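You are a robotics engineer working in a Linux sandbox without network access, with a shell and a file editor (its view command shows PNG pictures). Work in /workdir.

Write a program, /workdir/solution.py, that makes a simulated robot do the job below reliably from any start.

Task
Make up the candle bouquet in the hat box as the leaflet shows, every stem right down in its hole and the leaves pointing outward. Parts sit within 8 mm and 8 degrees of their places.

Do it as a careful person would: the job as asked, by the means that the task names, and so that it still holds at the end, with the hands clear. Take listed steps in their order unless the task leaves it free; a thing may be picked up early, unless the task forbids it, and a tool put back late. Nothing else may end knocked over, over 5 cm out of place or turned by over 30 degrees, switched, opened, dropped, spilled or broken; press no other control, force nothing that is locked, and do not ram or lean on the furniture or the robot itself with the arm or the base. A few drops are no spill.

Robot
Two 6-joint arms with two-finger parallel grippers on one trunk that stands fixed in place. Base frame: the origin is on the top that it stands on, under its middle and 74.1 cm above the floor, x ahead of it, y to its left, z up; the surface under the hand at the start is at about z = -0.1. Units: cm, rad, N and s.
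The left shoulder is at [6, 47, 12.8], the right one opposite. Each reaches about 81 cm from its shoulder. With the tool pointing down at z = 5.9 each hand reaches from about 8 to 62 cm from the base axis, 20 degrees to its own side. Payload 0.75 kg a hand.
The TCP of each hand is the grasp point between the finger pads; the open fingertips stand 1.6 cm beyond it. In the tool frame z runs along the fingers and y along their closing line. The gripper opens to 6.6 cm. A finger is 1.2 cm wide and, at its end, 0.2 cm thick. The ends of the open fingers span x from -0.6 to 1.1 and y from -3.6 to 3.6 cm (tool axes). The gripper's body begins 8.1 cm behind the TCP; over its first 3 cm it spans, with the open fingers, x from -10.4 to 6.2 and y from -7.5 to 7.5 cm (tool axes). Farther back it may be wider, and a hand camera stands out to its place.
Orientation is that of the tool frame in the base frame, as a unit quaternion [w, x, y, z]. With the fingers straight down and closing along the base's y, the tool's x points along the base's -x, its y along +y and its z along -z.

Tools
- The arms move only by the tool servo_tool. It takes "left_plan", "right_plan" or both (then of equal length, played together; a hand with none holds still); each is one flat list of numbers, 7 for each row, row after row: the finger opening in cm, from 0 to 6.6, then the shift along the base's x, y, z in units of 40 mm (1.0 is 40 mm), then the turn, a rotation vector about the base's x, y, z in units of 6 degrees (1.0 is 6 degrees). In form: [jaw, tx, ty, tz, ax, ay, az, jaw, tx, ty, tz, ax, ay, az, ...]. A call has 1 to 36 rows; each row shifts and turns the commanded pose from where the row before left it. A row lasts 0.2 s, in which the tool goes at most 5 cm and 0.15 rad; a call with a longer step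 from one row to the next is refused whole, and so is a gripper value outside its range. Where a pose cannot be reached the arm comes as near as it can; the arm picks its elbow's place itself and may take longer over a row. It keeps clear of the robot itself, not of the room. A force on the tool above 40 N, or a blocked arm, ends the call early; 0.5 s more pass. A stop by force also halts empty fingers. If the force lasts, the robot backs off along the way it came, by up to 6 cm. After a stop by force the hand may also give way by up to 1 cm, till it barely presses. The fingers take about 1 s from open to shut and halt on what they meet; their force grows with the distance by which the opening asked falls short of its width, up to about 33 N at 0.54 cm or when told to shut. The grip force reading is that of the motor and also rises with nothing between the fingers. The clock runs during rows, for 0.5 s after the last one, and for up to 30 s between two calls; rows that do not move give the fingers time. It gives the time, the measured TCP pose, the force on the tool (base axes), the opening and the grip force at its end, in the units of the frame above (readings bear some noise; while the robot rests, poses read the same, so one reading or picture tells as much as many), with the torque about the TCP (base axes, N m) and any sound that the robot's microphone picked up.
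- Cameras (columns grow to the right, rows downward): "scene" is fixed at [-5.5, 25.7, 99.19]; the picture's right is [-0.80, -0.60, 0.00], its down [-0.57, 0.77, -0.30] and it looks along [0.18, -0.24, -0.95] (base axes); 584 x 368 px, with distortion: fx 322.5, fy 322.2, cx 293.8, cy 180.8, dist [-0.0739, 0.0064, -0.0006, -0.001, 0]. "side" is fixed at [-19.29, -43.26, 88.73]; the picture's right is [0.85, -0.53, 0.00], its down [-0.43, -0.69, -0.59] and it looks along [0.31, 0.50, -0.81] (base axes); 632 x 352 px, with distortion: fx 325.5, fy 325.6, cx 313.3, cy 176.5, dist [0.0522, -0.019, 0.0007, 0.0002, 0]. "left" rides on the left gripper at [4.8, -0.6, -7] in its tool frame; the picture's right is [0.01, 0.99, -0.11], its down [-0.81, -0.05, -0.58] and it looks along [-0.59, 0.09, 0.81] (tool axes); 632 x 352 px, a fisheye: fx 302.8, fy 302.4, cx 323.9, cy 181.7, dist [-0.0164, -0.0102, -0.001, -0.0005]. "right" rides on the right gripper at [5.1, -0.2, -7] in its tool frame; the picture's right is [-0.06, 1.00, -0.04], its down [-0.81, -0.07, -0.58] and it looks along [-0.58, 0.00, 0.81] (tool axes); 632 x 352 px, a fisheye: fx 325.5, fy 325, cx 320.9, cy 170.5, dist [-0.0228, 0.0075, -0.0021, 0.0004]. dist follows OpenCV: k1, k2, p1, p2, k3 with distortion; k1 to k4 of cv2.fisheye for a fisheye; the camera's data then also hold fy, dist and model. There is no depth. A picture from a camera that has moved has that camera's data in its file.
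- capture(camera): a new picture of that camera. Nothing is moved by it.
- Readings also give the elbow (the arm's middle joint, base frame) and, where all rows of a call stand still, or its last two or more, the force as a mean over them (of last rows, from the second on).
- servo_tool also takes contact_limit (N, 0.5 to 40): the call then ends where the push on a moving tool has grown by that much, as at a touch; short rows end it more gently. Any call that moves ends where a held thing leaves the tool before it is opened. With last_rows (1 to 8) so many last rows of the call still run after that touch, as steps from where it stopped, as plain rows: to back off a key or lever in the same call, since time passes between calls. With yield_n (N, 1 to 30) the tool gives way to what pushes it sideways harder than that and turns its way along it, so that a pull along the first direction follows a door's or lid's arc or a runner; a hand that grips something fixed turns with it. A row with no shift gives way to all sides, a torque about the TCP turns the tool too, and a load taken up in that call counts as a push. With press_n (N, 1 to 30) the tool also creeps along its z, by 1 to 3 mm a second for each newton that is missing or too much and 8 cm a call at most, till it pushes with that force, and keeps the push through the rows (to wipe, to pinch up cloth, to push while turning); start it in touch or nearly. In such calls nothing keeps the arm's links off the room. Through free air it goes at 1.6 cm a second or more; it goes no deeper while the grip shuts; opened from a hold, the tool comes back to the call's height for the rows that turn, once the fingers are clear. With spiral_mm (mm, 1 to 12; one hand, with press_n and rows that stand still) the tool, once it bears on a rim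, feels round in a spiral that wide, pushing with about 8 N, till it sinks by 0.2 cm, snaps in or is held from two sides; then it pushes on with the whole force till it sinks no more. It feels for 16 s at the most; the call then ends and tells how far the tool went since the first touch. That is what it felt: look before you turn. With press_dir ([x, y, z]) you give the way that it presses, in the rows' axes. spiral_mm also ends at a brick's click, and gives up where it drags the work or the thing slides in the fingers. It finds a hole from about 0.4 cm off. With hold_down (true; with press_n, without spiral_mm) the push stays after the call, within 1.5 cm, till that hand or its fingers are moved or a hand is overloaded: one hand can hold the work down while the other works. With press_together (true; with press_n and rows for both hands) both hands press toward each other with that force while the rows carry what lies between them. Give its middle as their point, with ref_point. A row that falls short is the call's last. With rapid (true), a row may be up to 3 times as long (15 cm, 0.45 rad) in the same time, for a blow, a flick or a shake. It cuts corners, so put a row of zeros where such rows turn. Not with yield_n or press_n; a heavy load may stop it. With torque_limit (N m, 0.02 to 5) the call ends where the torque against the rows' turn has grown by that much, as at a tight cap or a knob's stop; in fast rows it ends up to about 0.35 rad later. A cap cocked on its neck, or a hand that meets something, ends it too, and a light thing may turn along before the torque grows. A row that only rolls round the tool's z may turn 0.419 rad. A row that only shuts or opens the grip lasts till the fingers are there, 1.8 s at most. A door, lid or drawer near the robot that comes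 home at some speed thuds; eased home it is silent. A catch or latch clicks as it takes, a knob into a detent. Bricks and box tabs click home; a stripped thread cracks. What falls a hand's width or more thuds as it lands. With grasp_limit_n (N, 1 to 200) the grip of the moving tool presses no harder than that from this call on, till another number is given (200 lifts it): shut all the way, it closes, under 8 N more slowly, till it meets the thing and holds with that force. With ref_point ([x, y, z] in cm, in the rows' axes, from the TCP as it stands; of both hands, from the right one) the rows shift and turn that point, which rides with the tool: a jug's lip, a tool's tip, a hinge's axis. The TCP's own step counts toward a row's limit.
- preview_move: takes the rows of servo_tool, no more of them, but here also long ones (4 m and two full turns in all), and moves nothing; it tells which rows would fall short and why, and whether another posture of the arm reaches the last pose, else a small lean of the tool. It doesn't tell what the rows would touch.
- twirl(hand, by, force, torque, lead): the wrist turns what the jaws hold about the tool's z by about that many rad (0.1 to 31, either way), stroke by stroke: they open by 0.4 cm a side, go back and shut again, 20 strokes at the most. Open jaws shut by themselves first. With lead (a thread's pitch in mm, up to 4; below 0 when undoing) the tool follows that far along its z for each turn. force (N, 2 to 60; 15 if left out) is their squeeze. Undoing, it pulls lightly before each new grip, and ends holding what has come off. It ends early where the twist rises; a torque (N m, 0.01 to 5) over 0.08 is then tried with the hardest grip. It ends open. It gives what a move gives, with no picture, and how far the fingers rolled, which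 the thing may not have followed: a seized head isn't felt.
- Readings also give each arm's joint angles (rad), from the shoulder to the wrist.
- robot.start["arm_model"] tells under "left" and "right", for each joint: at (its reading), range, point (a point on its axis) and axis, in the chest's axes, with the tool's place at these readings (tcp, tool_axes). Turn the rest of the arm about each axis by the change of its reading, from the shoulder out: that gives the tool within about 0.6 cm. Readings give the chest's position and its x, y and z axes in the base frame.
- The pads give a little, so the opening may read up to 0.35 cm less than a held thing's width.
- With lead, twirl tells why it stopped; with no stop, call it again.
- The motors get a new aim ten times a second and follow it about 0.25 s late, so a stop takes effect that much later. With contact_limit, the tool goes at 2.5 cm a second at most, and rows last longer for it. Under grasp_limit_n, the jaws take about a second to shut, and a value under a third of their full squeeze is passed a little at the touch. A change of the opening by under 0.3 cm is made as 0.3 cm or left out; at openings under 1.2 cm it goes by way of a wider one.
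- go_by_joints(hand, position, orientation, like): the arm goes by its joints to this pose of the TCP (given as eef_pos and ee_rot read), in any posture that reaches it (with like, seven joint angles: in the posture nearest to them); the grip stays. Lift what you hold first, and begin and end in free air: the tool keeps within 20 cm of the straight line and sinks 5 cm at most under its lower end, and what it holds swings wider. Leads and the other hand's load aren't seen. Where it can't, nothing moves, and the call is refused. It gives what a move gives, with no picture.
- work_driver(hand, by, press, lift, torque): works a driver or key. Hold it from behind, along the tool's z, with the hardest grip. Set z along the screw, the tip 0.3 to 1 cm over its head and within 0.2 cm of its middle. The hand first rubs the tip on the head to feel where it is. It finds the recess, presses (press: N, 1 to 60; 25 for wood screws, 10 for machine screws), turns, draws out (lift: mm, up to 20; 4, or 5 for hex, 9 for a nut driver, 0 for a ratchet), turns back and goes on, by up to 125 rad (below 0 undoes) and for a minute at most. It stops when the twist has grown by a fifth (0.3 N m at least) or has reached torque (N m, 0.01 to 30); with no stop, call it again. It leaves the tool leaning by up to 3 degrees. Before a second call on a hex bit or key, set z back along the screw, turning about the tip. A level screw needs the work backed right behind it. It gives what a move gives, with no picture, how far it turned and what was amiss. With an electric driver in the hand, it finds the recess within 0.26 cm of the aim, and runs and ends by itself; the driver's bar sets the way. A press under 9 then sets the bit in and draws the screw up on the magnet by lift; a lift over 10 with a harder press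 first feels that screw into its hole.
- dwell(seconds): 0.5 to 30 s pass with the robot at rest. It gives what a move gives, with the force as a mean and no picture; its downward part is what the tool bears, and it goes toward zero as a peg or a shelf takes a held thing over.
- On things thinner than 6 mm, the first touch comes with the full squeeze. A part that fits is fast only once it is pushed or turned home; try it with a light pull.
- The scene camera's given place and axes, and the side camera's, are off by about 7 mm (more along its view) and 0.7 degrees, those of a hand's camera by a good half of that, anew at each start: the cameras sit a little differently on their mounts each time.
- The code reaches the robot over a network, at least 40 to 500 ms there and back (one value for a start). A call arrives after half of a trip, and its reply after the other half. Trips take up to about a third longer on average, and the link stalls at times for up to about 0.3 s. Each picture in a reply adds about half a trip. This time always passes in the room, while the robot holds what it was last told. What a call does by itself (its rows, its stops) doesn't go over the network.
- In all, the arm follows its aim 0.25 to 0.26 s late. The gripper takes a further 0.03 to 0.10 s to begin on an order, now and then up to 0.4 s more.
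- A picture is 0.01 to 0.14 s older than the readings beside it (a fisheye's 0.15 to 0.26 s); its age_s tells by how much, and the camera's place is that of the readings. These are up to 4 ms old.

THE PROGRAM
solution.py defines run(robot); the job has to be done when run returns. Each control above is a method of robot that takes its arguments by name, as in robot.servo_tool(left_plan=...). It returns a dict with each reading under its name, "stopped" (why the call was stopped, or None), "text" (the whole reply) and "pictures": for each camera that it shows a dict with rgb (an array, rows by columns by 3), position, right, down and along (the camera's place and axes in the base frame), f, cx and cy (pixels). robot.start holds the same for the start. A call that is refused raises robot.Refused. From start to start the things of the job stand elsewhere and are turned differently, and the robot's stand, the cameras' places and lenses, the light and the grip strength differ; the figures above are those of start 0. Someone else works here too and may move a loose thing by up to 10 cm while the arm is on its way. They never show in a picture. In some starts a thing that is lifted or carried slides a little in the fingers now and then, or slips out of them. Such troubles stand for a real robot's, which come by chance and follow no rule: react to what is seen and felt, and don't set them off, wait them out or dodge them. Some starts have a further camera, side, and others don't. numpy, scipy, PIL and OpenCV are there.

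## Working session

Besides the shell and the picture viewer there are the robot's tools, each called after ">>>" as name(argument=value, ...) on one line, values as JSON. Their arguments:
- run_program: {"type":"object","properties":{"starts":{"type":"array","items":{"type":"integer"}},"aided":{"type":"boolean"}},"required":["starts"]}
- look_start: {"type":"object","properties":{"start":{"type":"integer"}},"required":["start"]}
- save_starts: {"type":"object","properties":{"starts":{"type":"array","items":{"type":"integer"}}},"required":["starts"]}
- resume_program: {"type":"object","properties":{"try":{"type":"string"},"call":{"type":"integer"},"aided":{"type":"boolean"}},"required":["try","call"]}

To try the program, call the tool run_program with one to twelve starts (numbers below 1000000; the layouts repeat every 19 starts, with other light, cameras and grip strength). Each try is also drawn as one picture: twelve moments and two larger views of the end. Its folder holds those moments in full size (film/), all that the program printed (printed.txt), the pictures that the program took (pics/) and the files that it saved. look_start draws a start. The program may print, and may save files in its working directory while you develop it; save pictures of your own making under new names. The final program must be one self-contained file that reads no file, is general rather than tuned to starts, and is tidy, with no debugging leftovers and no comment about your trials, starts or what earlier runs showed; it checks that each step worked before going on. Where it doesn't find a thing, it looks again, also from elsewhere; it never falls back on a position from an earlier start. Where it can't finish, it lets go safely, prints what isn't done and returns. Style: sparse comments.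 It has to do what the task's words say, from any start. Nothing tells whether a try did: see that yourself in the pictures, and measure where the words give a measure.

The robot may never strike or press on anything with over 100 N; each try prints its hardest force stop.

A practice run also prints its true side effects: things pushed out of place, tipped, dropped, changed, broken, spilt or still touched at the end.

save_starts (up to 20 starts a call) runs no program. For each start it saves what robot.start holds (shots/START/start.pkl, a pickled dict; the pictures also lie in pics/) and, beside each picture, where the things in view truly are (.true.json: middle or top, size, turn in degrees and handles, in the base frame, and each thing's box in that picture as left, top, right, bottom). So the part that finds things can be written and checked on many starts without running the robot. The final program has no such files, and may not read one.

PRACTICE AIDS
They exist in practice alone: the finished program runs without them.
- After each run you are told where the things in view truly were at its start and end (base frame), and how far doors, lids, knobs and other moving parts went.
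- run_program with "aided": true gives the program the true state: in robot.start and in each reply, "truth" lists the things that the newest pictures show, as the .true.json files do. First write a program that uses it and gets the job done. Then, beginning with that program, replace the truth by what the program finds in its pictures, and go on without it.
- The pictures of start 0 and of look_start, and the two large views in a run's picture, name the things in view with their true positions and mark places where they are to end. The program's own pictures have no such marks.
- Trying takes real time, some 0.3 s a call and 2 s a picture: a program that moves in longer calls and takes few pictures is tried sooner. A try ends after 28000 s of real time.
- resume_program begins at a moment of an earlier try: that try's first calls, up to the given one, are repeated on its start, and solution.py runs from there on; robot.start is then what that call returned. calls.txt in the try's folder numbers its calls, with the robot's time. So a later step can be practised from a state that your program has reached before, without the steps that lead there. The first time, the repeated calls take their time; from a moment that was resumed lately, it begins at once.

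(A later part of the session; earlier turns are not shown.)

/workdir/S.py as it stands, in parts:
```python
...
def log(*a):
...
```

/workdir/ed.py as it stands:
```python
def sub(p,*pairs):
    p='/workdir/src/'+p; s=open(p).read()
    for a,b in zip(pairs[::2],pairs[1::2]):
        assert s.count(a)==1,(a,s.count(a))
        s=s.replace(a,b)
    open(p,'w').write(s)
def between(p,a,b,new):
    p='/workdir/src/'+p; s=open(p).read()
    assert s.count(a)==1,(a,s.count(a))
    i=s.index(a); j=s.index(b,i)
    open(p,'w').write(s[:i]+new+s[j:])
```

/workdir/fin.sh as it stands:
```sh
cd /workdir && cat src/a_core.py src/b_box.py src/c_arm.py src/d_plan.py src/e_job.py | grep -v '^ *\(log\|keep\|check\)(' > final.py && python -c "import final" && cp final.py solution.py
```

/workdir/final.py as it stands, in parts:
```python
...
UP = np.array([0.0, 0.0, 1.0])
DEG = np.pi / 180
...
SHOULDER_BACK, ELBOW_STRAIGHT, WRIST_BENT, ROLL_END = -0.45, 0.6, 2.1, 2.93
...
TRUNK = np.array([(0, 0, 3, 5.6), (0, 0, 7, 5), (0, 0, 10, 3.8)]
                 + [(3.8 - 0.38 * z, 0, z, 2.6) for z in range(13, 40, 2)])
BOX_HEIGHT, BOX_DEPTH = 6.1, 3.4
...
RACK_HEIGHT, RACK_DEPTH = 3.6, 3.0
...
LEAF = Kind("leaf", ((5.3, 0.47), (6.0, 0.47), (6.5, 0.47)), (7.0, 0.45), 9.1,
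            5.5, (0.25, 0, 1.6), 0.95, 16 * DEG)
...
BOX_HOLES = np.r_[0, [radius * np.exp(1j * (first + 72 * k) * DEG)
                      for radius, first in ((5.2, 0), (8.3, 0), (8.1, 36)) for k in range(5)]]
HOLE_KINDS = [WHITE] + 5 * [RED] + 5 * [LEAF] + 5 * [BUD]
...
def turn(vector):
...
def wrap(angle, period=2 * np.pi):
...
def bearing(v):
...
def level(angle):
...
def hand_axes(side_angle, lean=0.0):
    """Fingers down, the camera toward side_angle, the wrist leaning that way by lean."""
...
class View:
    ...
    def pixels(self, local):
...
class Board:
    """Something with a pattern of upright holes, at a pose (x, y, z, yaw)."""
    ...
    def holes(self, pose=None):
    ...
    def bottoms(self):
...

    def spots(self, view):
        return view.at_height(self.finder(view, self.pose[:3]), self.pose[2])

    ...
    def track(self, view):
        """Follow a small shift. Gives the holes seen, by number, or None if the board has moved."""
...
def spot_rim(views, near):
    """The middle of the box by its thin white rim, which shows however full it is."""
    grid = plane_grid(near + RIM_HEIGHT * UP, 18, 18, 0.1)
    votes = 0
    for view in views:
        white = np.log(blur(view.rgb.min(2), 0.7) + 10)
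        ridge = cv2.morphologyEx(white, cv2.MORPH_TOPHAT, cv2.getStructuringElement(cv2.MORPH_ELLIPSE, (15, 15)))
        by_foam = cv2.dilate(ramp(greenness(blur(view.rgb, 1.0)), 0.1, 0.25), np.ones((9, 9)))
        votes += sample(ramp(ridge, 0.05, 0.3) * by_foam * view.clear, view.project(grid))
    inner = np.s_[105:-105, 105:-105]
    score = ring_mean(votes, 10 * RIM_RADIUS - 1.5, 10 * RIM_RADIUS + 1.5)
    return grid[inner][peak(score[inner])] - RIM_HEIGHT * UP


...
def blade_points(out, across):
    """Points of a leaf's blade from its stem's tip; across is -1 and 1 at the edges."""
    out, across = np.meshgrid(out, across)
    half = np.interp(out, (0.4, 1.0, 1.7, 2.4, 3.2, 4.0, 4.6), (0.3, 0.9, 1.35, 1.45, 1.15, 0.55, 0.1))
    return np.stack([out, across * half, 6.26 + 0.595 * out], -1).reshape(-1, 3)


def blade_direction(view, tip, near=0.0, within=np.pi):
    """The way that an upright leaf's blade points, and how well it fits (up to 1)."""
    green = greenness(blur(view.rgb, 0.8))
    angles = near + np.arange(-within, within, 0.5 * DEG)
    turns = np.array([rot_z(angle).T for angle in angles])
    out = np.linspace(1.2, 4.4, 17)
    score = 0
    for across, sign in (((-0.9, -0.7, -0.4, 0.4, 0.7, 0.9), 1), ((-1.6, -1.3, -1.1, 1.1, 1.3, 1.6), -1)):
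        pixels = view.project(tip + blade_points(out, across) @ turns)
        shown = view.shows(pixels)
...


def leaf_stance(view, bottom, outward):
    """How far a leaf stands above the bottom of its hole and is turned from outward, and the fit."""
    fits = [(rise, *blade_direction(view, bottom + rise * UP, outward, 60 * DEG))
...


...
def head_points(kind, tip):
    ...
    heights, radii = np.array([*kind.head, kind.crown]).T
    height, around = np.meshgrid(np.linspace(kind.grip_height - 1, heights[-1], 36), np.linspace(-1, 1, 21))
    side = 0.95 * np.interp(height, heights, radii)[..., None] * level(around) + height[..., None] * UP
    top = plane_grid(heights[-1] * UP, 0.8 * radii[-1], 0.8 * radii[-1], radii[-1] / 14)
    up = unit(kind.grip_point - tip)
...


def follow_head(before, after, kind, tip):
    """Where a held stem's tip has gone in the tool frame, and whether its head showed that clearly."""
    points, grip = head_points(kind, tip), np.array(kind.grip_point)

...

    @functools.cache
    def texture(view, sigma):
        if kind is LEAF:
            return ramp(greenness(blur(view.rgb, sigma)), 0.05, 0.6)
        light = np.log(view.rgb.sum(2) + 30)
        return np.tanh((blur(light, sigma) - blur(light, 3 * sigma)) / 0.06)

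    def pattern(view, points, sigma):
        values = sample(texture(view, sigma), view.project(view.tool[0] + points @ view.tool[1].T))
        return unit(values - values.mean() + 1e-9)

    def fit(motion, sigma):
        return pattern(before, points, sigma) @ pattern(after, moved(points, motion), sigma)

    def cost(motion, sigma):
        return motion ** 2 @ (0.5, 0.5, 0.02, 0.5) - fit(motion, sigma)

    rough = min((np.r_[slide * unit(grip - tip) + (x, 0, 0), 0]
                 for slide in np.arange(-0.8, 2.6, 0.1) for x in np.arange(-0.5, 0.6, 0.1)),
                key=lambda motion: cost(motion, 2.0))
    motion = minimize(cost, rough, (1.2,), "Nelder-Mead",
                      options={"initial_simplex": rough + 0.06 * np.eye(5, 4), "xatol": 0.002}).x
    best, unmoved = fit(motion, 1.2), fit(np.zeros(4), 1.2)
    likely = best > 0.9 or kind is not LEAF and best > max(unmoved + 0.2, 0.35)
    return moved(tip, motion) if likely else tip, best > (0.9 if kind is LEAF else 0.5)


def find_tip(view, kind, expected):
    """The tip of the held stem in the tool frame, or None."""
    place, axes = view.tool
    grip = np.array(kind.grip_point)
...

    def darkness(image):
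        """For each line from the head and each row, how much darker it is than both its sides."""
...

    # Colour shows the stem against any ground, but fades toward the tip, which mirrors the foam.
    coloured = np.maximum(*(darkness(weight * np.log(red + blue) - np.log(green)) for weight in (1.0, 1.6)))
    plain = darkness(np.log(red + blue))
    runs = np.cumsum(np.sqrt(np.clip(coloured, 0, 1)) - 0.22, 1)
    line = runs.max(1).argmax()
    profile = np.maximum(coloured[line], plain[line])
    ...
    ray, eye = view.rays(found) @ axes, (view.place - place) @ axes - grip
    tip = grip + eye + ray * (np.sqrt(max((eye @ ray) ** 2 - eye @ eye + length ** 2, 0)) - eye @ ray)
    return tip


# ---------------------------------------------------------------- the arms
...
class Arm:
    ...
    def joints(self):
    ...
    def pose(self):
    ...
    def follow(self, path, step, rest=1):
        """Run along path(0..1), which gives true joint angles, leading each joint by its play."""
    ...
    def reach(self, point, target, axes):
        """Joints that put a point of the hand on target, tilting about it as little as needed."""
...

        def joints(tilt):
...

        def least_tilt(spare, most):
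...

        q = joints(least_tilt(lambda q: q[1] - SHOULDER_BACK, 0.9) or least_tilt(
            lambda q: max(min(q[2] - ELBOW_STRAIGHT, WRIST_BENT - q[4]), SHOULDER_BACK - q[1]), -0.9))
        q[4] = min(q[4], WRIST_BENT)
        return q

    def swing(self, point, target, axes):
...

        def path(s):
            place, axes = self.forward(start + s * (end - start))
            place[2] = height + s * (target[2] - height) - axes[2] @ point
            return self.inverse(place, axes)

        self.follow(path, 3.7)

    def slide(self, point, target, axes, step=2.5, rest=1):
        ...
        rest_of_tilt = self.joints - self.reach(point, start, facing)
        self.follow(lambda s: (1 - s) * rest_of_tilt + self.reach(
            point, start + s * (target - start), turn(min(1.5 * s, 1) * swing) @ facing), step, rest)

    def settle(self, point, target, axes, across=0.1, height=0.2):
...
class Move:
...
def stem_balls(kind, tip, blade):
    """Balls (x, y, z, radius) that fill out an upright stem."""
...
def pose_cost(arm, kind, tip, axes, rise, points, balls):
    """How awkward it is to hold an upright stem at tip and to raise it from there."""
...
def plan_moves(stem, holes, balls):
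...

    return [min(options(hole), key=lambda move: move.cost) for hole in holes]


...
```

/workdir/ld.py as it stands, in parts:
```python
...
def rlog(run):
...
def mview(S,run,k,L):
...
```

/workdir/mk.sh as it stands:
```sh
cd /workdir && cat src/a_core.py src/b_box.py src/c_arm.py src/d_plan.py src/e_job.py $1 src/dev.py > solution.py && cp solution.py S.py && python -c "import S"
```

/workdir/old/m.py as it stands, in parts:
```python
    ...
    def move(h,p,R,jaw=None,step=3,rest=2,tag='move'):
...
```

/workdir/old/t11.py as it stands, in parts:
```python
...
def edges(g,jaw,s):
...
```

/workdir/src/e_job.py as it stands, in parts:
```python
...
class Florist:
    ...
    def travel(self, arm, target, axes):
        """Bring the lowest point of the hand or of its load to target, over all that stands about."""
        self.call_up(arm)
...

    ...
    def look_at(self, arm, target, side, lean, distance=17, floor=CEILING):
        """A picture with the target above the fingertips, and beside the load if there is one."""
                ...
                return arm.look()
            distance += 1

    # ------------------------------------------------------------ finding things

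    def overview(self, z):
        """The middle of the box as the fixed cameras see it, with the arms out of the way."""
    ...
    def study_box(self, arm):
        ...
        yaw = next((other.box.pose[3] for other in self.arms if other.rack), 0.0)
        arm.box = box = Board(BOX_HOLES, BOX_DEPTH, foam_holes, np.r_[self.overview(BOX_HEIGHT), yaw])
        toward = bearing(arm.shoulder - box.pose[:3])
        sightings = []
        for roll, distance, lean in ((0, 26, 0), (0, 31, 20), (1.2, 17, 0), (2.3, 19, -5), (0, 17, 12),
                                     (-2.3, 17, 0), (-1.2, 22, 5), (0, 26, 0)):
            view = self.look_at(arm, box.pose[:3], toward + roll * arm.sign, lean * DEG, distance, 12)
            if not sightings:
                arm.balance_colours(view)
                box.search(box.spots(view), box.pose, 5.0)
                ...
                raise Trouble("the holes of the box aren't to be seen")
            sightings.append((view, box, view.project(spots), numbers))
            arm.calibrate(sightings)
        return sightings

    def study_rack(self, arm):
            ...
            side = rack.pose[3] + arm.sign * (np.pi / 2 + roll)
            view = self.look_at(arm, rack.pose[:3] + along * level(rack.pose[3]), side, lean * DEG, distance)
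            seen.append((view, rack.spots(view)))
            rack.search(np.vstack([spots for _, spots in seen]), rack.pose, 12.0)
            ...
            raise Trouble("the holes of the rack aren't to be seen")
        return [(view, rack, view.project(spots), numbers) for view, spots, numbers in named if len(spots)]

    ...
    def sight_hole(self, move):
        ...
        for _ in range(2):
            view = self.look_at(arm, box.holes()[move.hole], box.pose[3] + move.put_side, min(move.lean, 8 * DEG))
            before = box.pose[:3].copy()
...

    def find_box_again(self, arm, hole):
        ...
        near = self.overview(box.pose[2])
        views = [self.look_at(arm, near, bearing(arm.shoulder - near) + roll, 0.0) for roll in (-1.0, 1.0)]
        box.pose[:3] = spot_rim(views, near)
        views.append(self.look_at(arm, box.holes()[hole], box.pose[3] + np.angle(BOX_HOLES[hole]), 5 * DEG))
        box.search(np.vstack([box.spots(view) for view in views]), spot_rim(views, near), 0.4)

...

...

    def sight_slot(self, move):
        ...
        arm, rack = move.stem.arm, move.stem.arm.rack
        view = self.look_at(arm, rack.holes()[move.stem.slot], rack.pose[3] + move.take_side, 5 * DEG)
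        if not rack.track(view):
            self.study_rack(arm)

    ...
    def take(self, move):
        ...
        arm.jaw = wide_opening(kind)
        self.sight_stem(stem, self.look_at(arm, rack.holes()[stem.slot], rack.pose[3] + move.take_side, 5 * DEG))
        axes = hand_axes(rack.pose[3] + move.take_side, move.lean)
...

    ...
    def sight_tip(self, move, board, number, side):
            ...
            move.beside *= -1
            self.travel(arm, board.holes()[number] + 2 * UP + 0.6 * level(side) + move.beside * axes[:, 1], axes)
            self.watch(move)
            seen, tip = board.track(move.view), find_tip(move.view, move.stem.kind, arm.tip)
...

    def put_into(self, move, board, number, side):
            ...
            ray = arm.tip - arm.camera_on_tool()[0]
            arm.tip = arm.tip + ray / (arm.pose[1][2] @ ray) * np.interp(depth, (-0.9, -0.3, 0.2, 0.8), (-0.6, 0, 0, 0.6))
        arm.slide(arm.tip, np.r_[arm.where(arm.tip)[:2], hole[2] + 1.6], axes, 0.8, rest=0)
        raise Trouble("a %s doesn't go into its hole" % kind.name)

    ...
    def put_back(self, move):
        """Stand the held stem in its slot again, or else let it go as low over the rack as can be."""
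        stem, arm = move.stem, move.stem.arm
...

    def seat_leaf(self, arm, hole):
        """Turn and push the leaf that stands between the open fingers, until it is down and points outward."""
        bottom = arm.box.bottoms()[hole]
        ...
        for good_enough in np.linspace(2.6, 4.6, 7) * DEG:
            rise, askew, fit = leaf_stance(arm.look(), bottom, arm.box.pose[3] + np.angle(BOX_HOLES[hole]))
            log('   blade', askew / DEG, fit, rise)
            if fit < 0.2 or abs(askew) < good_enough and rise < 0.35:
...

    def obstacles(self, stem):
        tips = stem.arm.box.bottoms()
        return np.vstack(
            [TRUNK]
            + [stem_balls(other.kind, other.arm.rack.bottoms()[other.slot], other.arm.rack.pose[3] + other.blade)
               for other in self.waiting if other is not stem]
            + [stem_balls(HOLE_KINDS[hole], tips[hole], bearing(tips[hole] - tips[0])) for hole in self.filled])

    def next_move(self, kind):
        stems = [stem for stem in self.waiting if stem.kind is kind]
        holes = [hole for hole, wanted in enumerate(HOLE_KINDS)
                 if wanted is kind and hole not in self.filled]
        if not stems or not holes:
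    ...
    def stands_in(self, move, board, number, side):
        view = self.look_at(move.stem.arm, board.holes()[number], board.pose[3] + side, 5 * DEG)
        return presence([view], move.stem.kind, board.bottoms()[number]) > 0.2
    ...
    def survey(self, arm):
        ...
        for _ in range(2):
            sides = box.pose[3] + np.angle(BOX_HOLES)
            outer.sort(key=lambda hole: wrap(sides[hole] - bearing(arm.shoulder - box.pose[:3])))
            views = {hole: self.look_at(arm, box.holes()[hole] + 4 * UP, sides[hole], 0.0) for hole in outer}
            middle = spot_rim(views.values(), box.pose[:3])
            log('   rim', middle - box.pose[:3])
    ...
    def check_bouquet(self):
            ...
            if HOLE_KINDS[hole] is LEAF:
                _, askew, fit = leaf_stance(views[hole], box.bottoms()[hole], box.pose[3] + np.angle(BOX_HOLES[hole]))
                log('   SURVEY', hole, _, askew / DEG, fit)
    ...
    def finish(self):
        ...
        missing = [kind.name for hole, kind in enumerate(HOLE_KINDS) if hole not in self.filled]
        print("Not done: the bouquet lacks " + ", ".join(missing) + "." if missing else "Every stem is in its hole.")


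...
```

```bash
cd /workdir && python - <<'E'
from ed import *
sub('b_box.py',
'''    votes = 0
''','''    kernel = cv2.getStructuringElement(cv2.MORPH_ELLIPSE, (15, 15))
    votes = 0
''','cv2.MORPH_TOPHAT, cv2.getStructuringElement(cv2.MORPH_ELLIPSE, (15, 15)))','cv2.MORPH_TOPHAT, kernel)',
'''4.0, 4.6), (0.3, 0.9''','''4.0, 4.6),
                     (0.3, 0.9''',
'''    score = 0
    for across, sign in (((-0.9, -0.7, -0.4, 0.4, 0.7, 0.9), 1), ((-1.6, -1.3, -1.1, 1.1, 1.3, 1.6), -1)):
''','''    inside, outside = (-0.9, -0.7, -0.4, 0.4, 0.7, 0.9), (-1.6, -1.3, -1.1, 1.1, 1.3, 1.6)
    score = 0
    for across, sign in ((inside, 1), (outside, -1)):
''',
'''"""How far a leaf stands above the bottom of its hole and is turned from outward, and the fit."""''',
'''"""How far a leaf stands above its hole's bottom and is turned from outward, and the fit."""''',
'''    height, around = np.meshgrid(np.linspace(kind.grip_height - 1, heights[-1], 36), np.linspace(-1, 1, 21))
    side = 0.95 * np.interp(height, heights, radii)[..., None] * level(around) + height[..., None] * UP
''','''    height = np.linspace(kind.grip_height - 1, heights[-1], 36)[:, None, None]
    side = 0.95 * np.interp(height, heights, radii) * level(np.linspace(-1, 1, 21)) + height * UP
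''',
'''"""Where a held stem's tip has gone in the tool frame, and whether its head showed that clearly."""''',
'''"""Where a held stem's tip has gone in the tool frame, and whether its head clearly shows it."""''',
'''    coloured = np.maximum(*(darkness(weight * np.log(red + blue) - np.log(green)) for weight in (1.0, 1.6)))
    plain = darkness(np.log(red + blue))
''','''    coloured = np.maximum(*(darkness(weight * np.log(red + blue) - np.log(green))
                            for weight in (1.0, 1.6)))
    plain = darkness(np.log(red + blue))
''',
'''    tip = grip + eye + ray * (np.sqrt(max((eye @ ray) ** 2 - eye @ eye + length ** 2, 0)) - eye @ ray)
    log('   tip', crisp, tip - expected, found)
    return tip
''','''    distance = np.sqrt(max((eye @ ray) ** 2 - eye @ eye + length ** 2, 0)) - eye @ ray
    log('   tip', crisp, grip + eye + distance * ray - expected, found)
    return grip + eye + distance * ray
''',
'''    def spots(self, view):''','''    def outward(self, number):
        return self.pose[3] + np.angle(self.pattern[number])

    def spots(self, view):''')
sub('c_arm.py',
'''        q = joints(least_tilt(lambda q: q[1] - SHOULDER_BACK, 0.9) or least_tilt(
            lambda q: max(min(q[2] - ELBOW_STRAIGHT, WRIST_BENT - q[4]), SHOULDER_BACK - q[1]), -0.9))
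''','''        def near_spare(q):
            return q[1] - SHOULDER_BACK

        def far_spare(q):
            return max(min(q[2] - ELBOW_STRAIGHT, WRIST_BENT - q[4]), -near_spare(q))

        q = joints(least_tilt(near_spare, 0.9) or least_tilt(far_spare, -0.9))
''',
'''        self.follow(lambda s: (1 - s) * rest_of_tilt + self.reach(
            point, start + s * (target - start), turn(min(1.5 * s, 1) * swing) @ facing), step, rest)
''','''
        def path(s):
            turned = turn(min(1.5 * s, 1) * swing) @ facing
            return self.reach(point, start + s * (target - start), turned) + (1 - s) * rest_of_tilt

        self.follow(path, step, rest)
''')
between('d_plan.py','    @functools.cache\n    def take','    return [min(options','''    @functools.cache
    def take(side, lean):
        axes = hand_axes(arm.rack.pose[3] + side, lean)
        return pose_cost(arm, kind, arm.rack.bottoms()[stem.slot], axes, RACK_DEPTH, wide, balls)

    def put(hole, side, lean):
        axes = hand_axes(arm.box.pose[3] + side, lean)
        return pose_cost(arm, kind, arm.box.bottoms()[hole], axes, BOX_DEPTH + 1, narrow, balls)

    def options(hole):
        outward = np.angle(BOX_HOLES[hole])
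        sides = np.arange(-180, 180, 15) * DEG
        for extra in range(-4, 17, 2):
            lean = kind.lean + extra * DEG
            cost = (extra / (3 if extra < 0 else 5)) ** 2 + 5 * stem.failed_holes.count(hole)
            if kind is LEAF:
                # The blade is frail, so it has to point out between the fingers.
                for skew in np.arange(-20, 21, 5) * DEG:
                    taken, placed = stem.blade + np.pi + skew, outward + np.pi + skew
                    handling = (skew / (10 * DEG)) ** 2 + take(taken, lean) + put(hole, placed, lean)
                    yield Move(cost + handling, stem, hole, lean, taken, placed)
            else:
                # From outside the bouquet the camera sees the hole past the other flowers.
                taking, taken = min((take(side, lean), side) for side in sides)
                putting, aside = min(
                    (put(hole, outward + side, lean) + (hole > 0) * (side / (30 * DEG)) ** 2, side)
                    for side in sides if hole == 0 or abs(side) < 80 * DEG)
                yield Move(cost + taking + putting, stem, hole, lean, taken, outward + aside)

''')
sub('d_plan.py','handling = (skew','effort = (skew','cost + handling','cost + effort')
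sub('e_job.py',
'''"""Bring the lowest point of the hand or of its load to target, over all that stands about."""''',
'''"""Bring the lowest point of the hand or its load to target, over all that stands about."""''',
'''            distance += 1
''','''            distance += 1

    def look_at_hole(self, arm, board, number, side, lean=5 * DEG):
        return self.look_at(arm, board.holes()[number], board.pose[3] + side, lean)
''',
'''        arm.box = box = Board(BOX_HOLES, BOX_DEPTH, foam_holes, np.r_[self.overview(BOX_HEIGHT), yaw])
''','''        arm.box = box = Board(BOX_HOLES, BOX_DEPTH, foam_holes, (*self.overview(BOX_HEIGHT), yaw))
''',
'''((0, 26, 0), (0, 31, 20), (1.2, 17, 0), (2.3, 19, -5), (0, 17, 12),
                                     (-2.3, 17, 0), (-1.2, 22, 5), (0, 26, 0)):
            view = self.look_at(arm, box.pose[:3], toward + roll * arm.sign, lean * DEG, distance, 12)
''','''((0, 26, 0), (0, 31, 20), (1.2, 17, 0), (2.3, 19, -5),
                                     (0, 17, 12), (-2.3, 17, 0), (-1.2, 22, 5), (0, 26, 0)):
            side = toward + roll * arm.sign
            view = self.look_at(arm, box.pose[:3], side, lean * DEG, distance, floor=12)
''',
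'''            view = self.look_at(arm, rack.pose[:3] + along * level(rack.pose[3]), side, lean * DEG, distance)
''','''            target = rack.pose[:3] + along * level(rack.pose[3])
            view = self.look_at(arm, target, side, lean * DEG, distance)
''',
'''numbers) for view, spots, numbers in named if len(spots)]''','''numbers)
                for view, spots, numbers in named if len(spots)]''',
'''self.look_at(arm, box.holes()[move.hole], box.pose[3] + move.put_side, min(move.lean, 8 * DEG))''',
'''self.look_at_hole(arm, box, move.hole, move.put_side, min(move.lean, 8 * DEG))''',
'''        views = [self.look_at(arm, near, bearing(arm.shoulder - near) + roll, 0.0) for roll in (-1.0, 1.0)]
''','''        toward = bearing(arm.shoulder - near)
        views = [self.look_at(arm, near, toward + roll, 0.0) for roll in (-1.0, 1.0)]
''',
'''self.look_at(arm, box.holes()[hole], box.pose[3] + np.angle(BOX_HOLES[hole]), 5 * DEG)''','''self.look_at_hole(arm, box, hole, np.angle(BOX_HOLES[hole]))''',
'''        view = self.look_at(arm, rack.holes()[move.stem.slot], rack.pose[3] + move.take_side, 5 * DEG)
        if not rack.track(view):
''','''        if not rack.track(self.look_at_hole(arm, rack, move.stem.slot, move.take_side)):
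''',
'''self.look_at(arm, rack.holes()[stem.slot], rack.pose[3] + move.take_side, 5 * DEG)''','''self.look_at_hole(arm, rack, stem.slot, move.take_side)''',
'''            self.travel(arm, board.holes()[number] + 2 * UP + 0.6 * level(side) + move.beside * axes[:, 1], axes)
''','''            offset = 2 * UP + 0.6 * level(side) + move.beside * axes[:, 1]
            self.travel(arm, board.holes()[number] + offset, axes)
''',
'''            arm.tip = arm.tip + ray / (arm.pose[1][2] @ ray) * np.interp(depth, (-0.9, -0.3, 0.2, 0.8), (-0.6, 0, 0, 0.6))
''','''            shorter = np.clip(depth - np.clip(depth, -0.3, 0.2), -0.6, 0.6)
            arm.tip = arm.tip + shorter * ray / (arm.pose[1][2] @ ray)
''',
'''"""Stand the held stem in its slot again, or else let it go as low over the rack as can be."""''',
'''"""Stand the held stem in its slot again, or else let it go right over the rack."""''',
'''"""Turn and push the leaf that stands between the open fingers, until it is down and points outward."""''',
'''"""Turn and push the leaf between the open fingers until it is down and points outward."""''',
'''arm.box.pose[3] + np.angle(BOX_HOLES[hole]))
            log('   blade\'''','''arm.box.outward(hole))
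            log('   blade\'''',
'''self.look_at(move.stem.arm, board.holes()[number], board.pose[3] + side, 5 * DEG)''','''self.look_at_hole(move.stem.arm, board, number, side)''',
'''        print("Not done: the bouquet lacks " + ", ".join(missing) + "." if missing else "Every stem is in its hole.")
''','''        if missing:
            print("Not done: the bouquet lacks %s." % ", ".join(missing))
        else:
            print("Every stem is in its hole.")
''')
between('e_job.py','    def obstacles(self, stem):','    def next_move','''    def obstacles(self, stem):
        box, balls = stem.arm.box, [TRUNK]
        for other in self.waiting:
            if other is not stem:
                rack = other.arm.rack
                blade = rack.pose[3] + other.blade
                balls.append(stem_balls(other.kind, rack.bottoms()[other.slot], blade))
        for hole in self.filled:
            balls.append(stem_balls(HOLE_KINDS[hole], box.bottoms()[hole], box.outward(hole)))
        return np.vstack(balls)

''')
sub('e_job.py','''            sides = box.pose[3] + np.angle(BOX_HOLES)
            outer.sort(key=lambda hole: wrap(sides[hole] - bearing(arm.shoulder - box.pose[:3])))
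            views = {hole: self.look_at(arm, box.holes()[hole] + 4 * UP, sides[hole], 0.0) for hole in outer}
''','''            toward = bearing(arm.shoulder - box.pose[:3])
            outer.sort(key=lambda hole: wrap(box.outward(hole) - toward))
            views = {hole: self.look_at(arm, box.holes()[hole] + 4 * UP, box.outward(hole), 0.0)
                     for hole in outer}
''','''box.bottoms()[hole], box.pose[3] + np.angle(BOX_HOLES[hole]))''','''box.bottoms()[hole], box.outward(hole))''')
E
sh fin.sh; awk 'length>100{print FNR": "length": "$0}' final.py; sh mk.sh; python - <<'E'
import S
from S import *
from ld import *
run='020_start1009'; L=rlog(run); bp={t[2][0]:t[2][2] for t in L['obj'] if t[0]=='cal'}
g=np.exp([-.1,0,-.14]).astype(np.float32)
for ks in ([50],[58],[68],[118],[125],[128,129]):
    vs=[mview(S,run,k,L) for k in ks]; a=spot_rim(vs,bp['left'][:3])
    for v in vs: v.rgb=v.rgb*g
    print(ks,a-bp['left'][:3],spot_rim(vs,bp['left'][:3])-bp['left'][:3])
E
```

```text
765: 102:             rim = views[0].pixels((edges[:, 0] * (1 - share) + edges[:, 1] * share - offset) @ facing)
[50] [1.1 1.  0. ] [0.  0.3 0. ]
[58] [ 1.1 -0.6  0. ] [0.1 0.1 0. ]
[68] [5.4 7.4 0. ] [-0.3 -0.2  0. ]
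[118] [-1.1 -2.9  0. ] [-0.1 -0.1  0. ]
[125] [7.5 0.9 0. ] [-0.2  0.   0. ]
[128, 129] [1.9 0.2 0. ] [-0.1  0.1  0. ]
```

```bash
cd /workdir && python - <<'E'
from ed import *
sub('c_arm.py','''            rim = views[0].pixels((edges[:, 0] * (1 - share) + edges[:, 1] * share - offset) @ facing)
''','''            points = edges[:, 0] * (1 - share) + edges[:, 1] * share
            rim = views[0].pixels((points - offset) @ facing)
''')
E
sh mk.sh; cp -r src old/src_021; python -c "print([(n,n%19) for n in (2005,2006,2007,2008,2009,2011,2013,1997,1998,1999,2003)])"
```

```text
[(2005, 10), (2006, 11), (2007, 12), (2008, 13), (2009, 14), (2011, 16), (2013, 18), (1997, 2), (1998, 3), (1999, 4), (2003, 8)]
```

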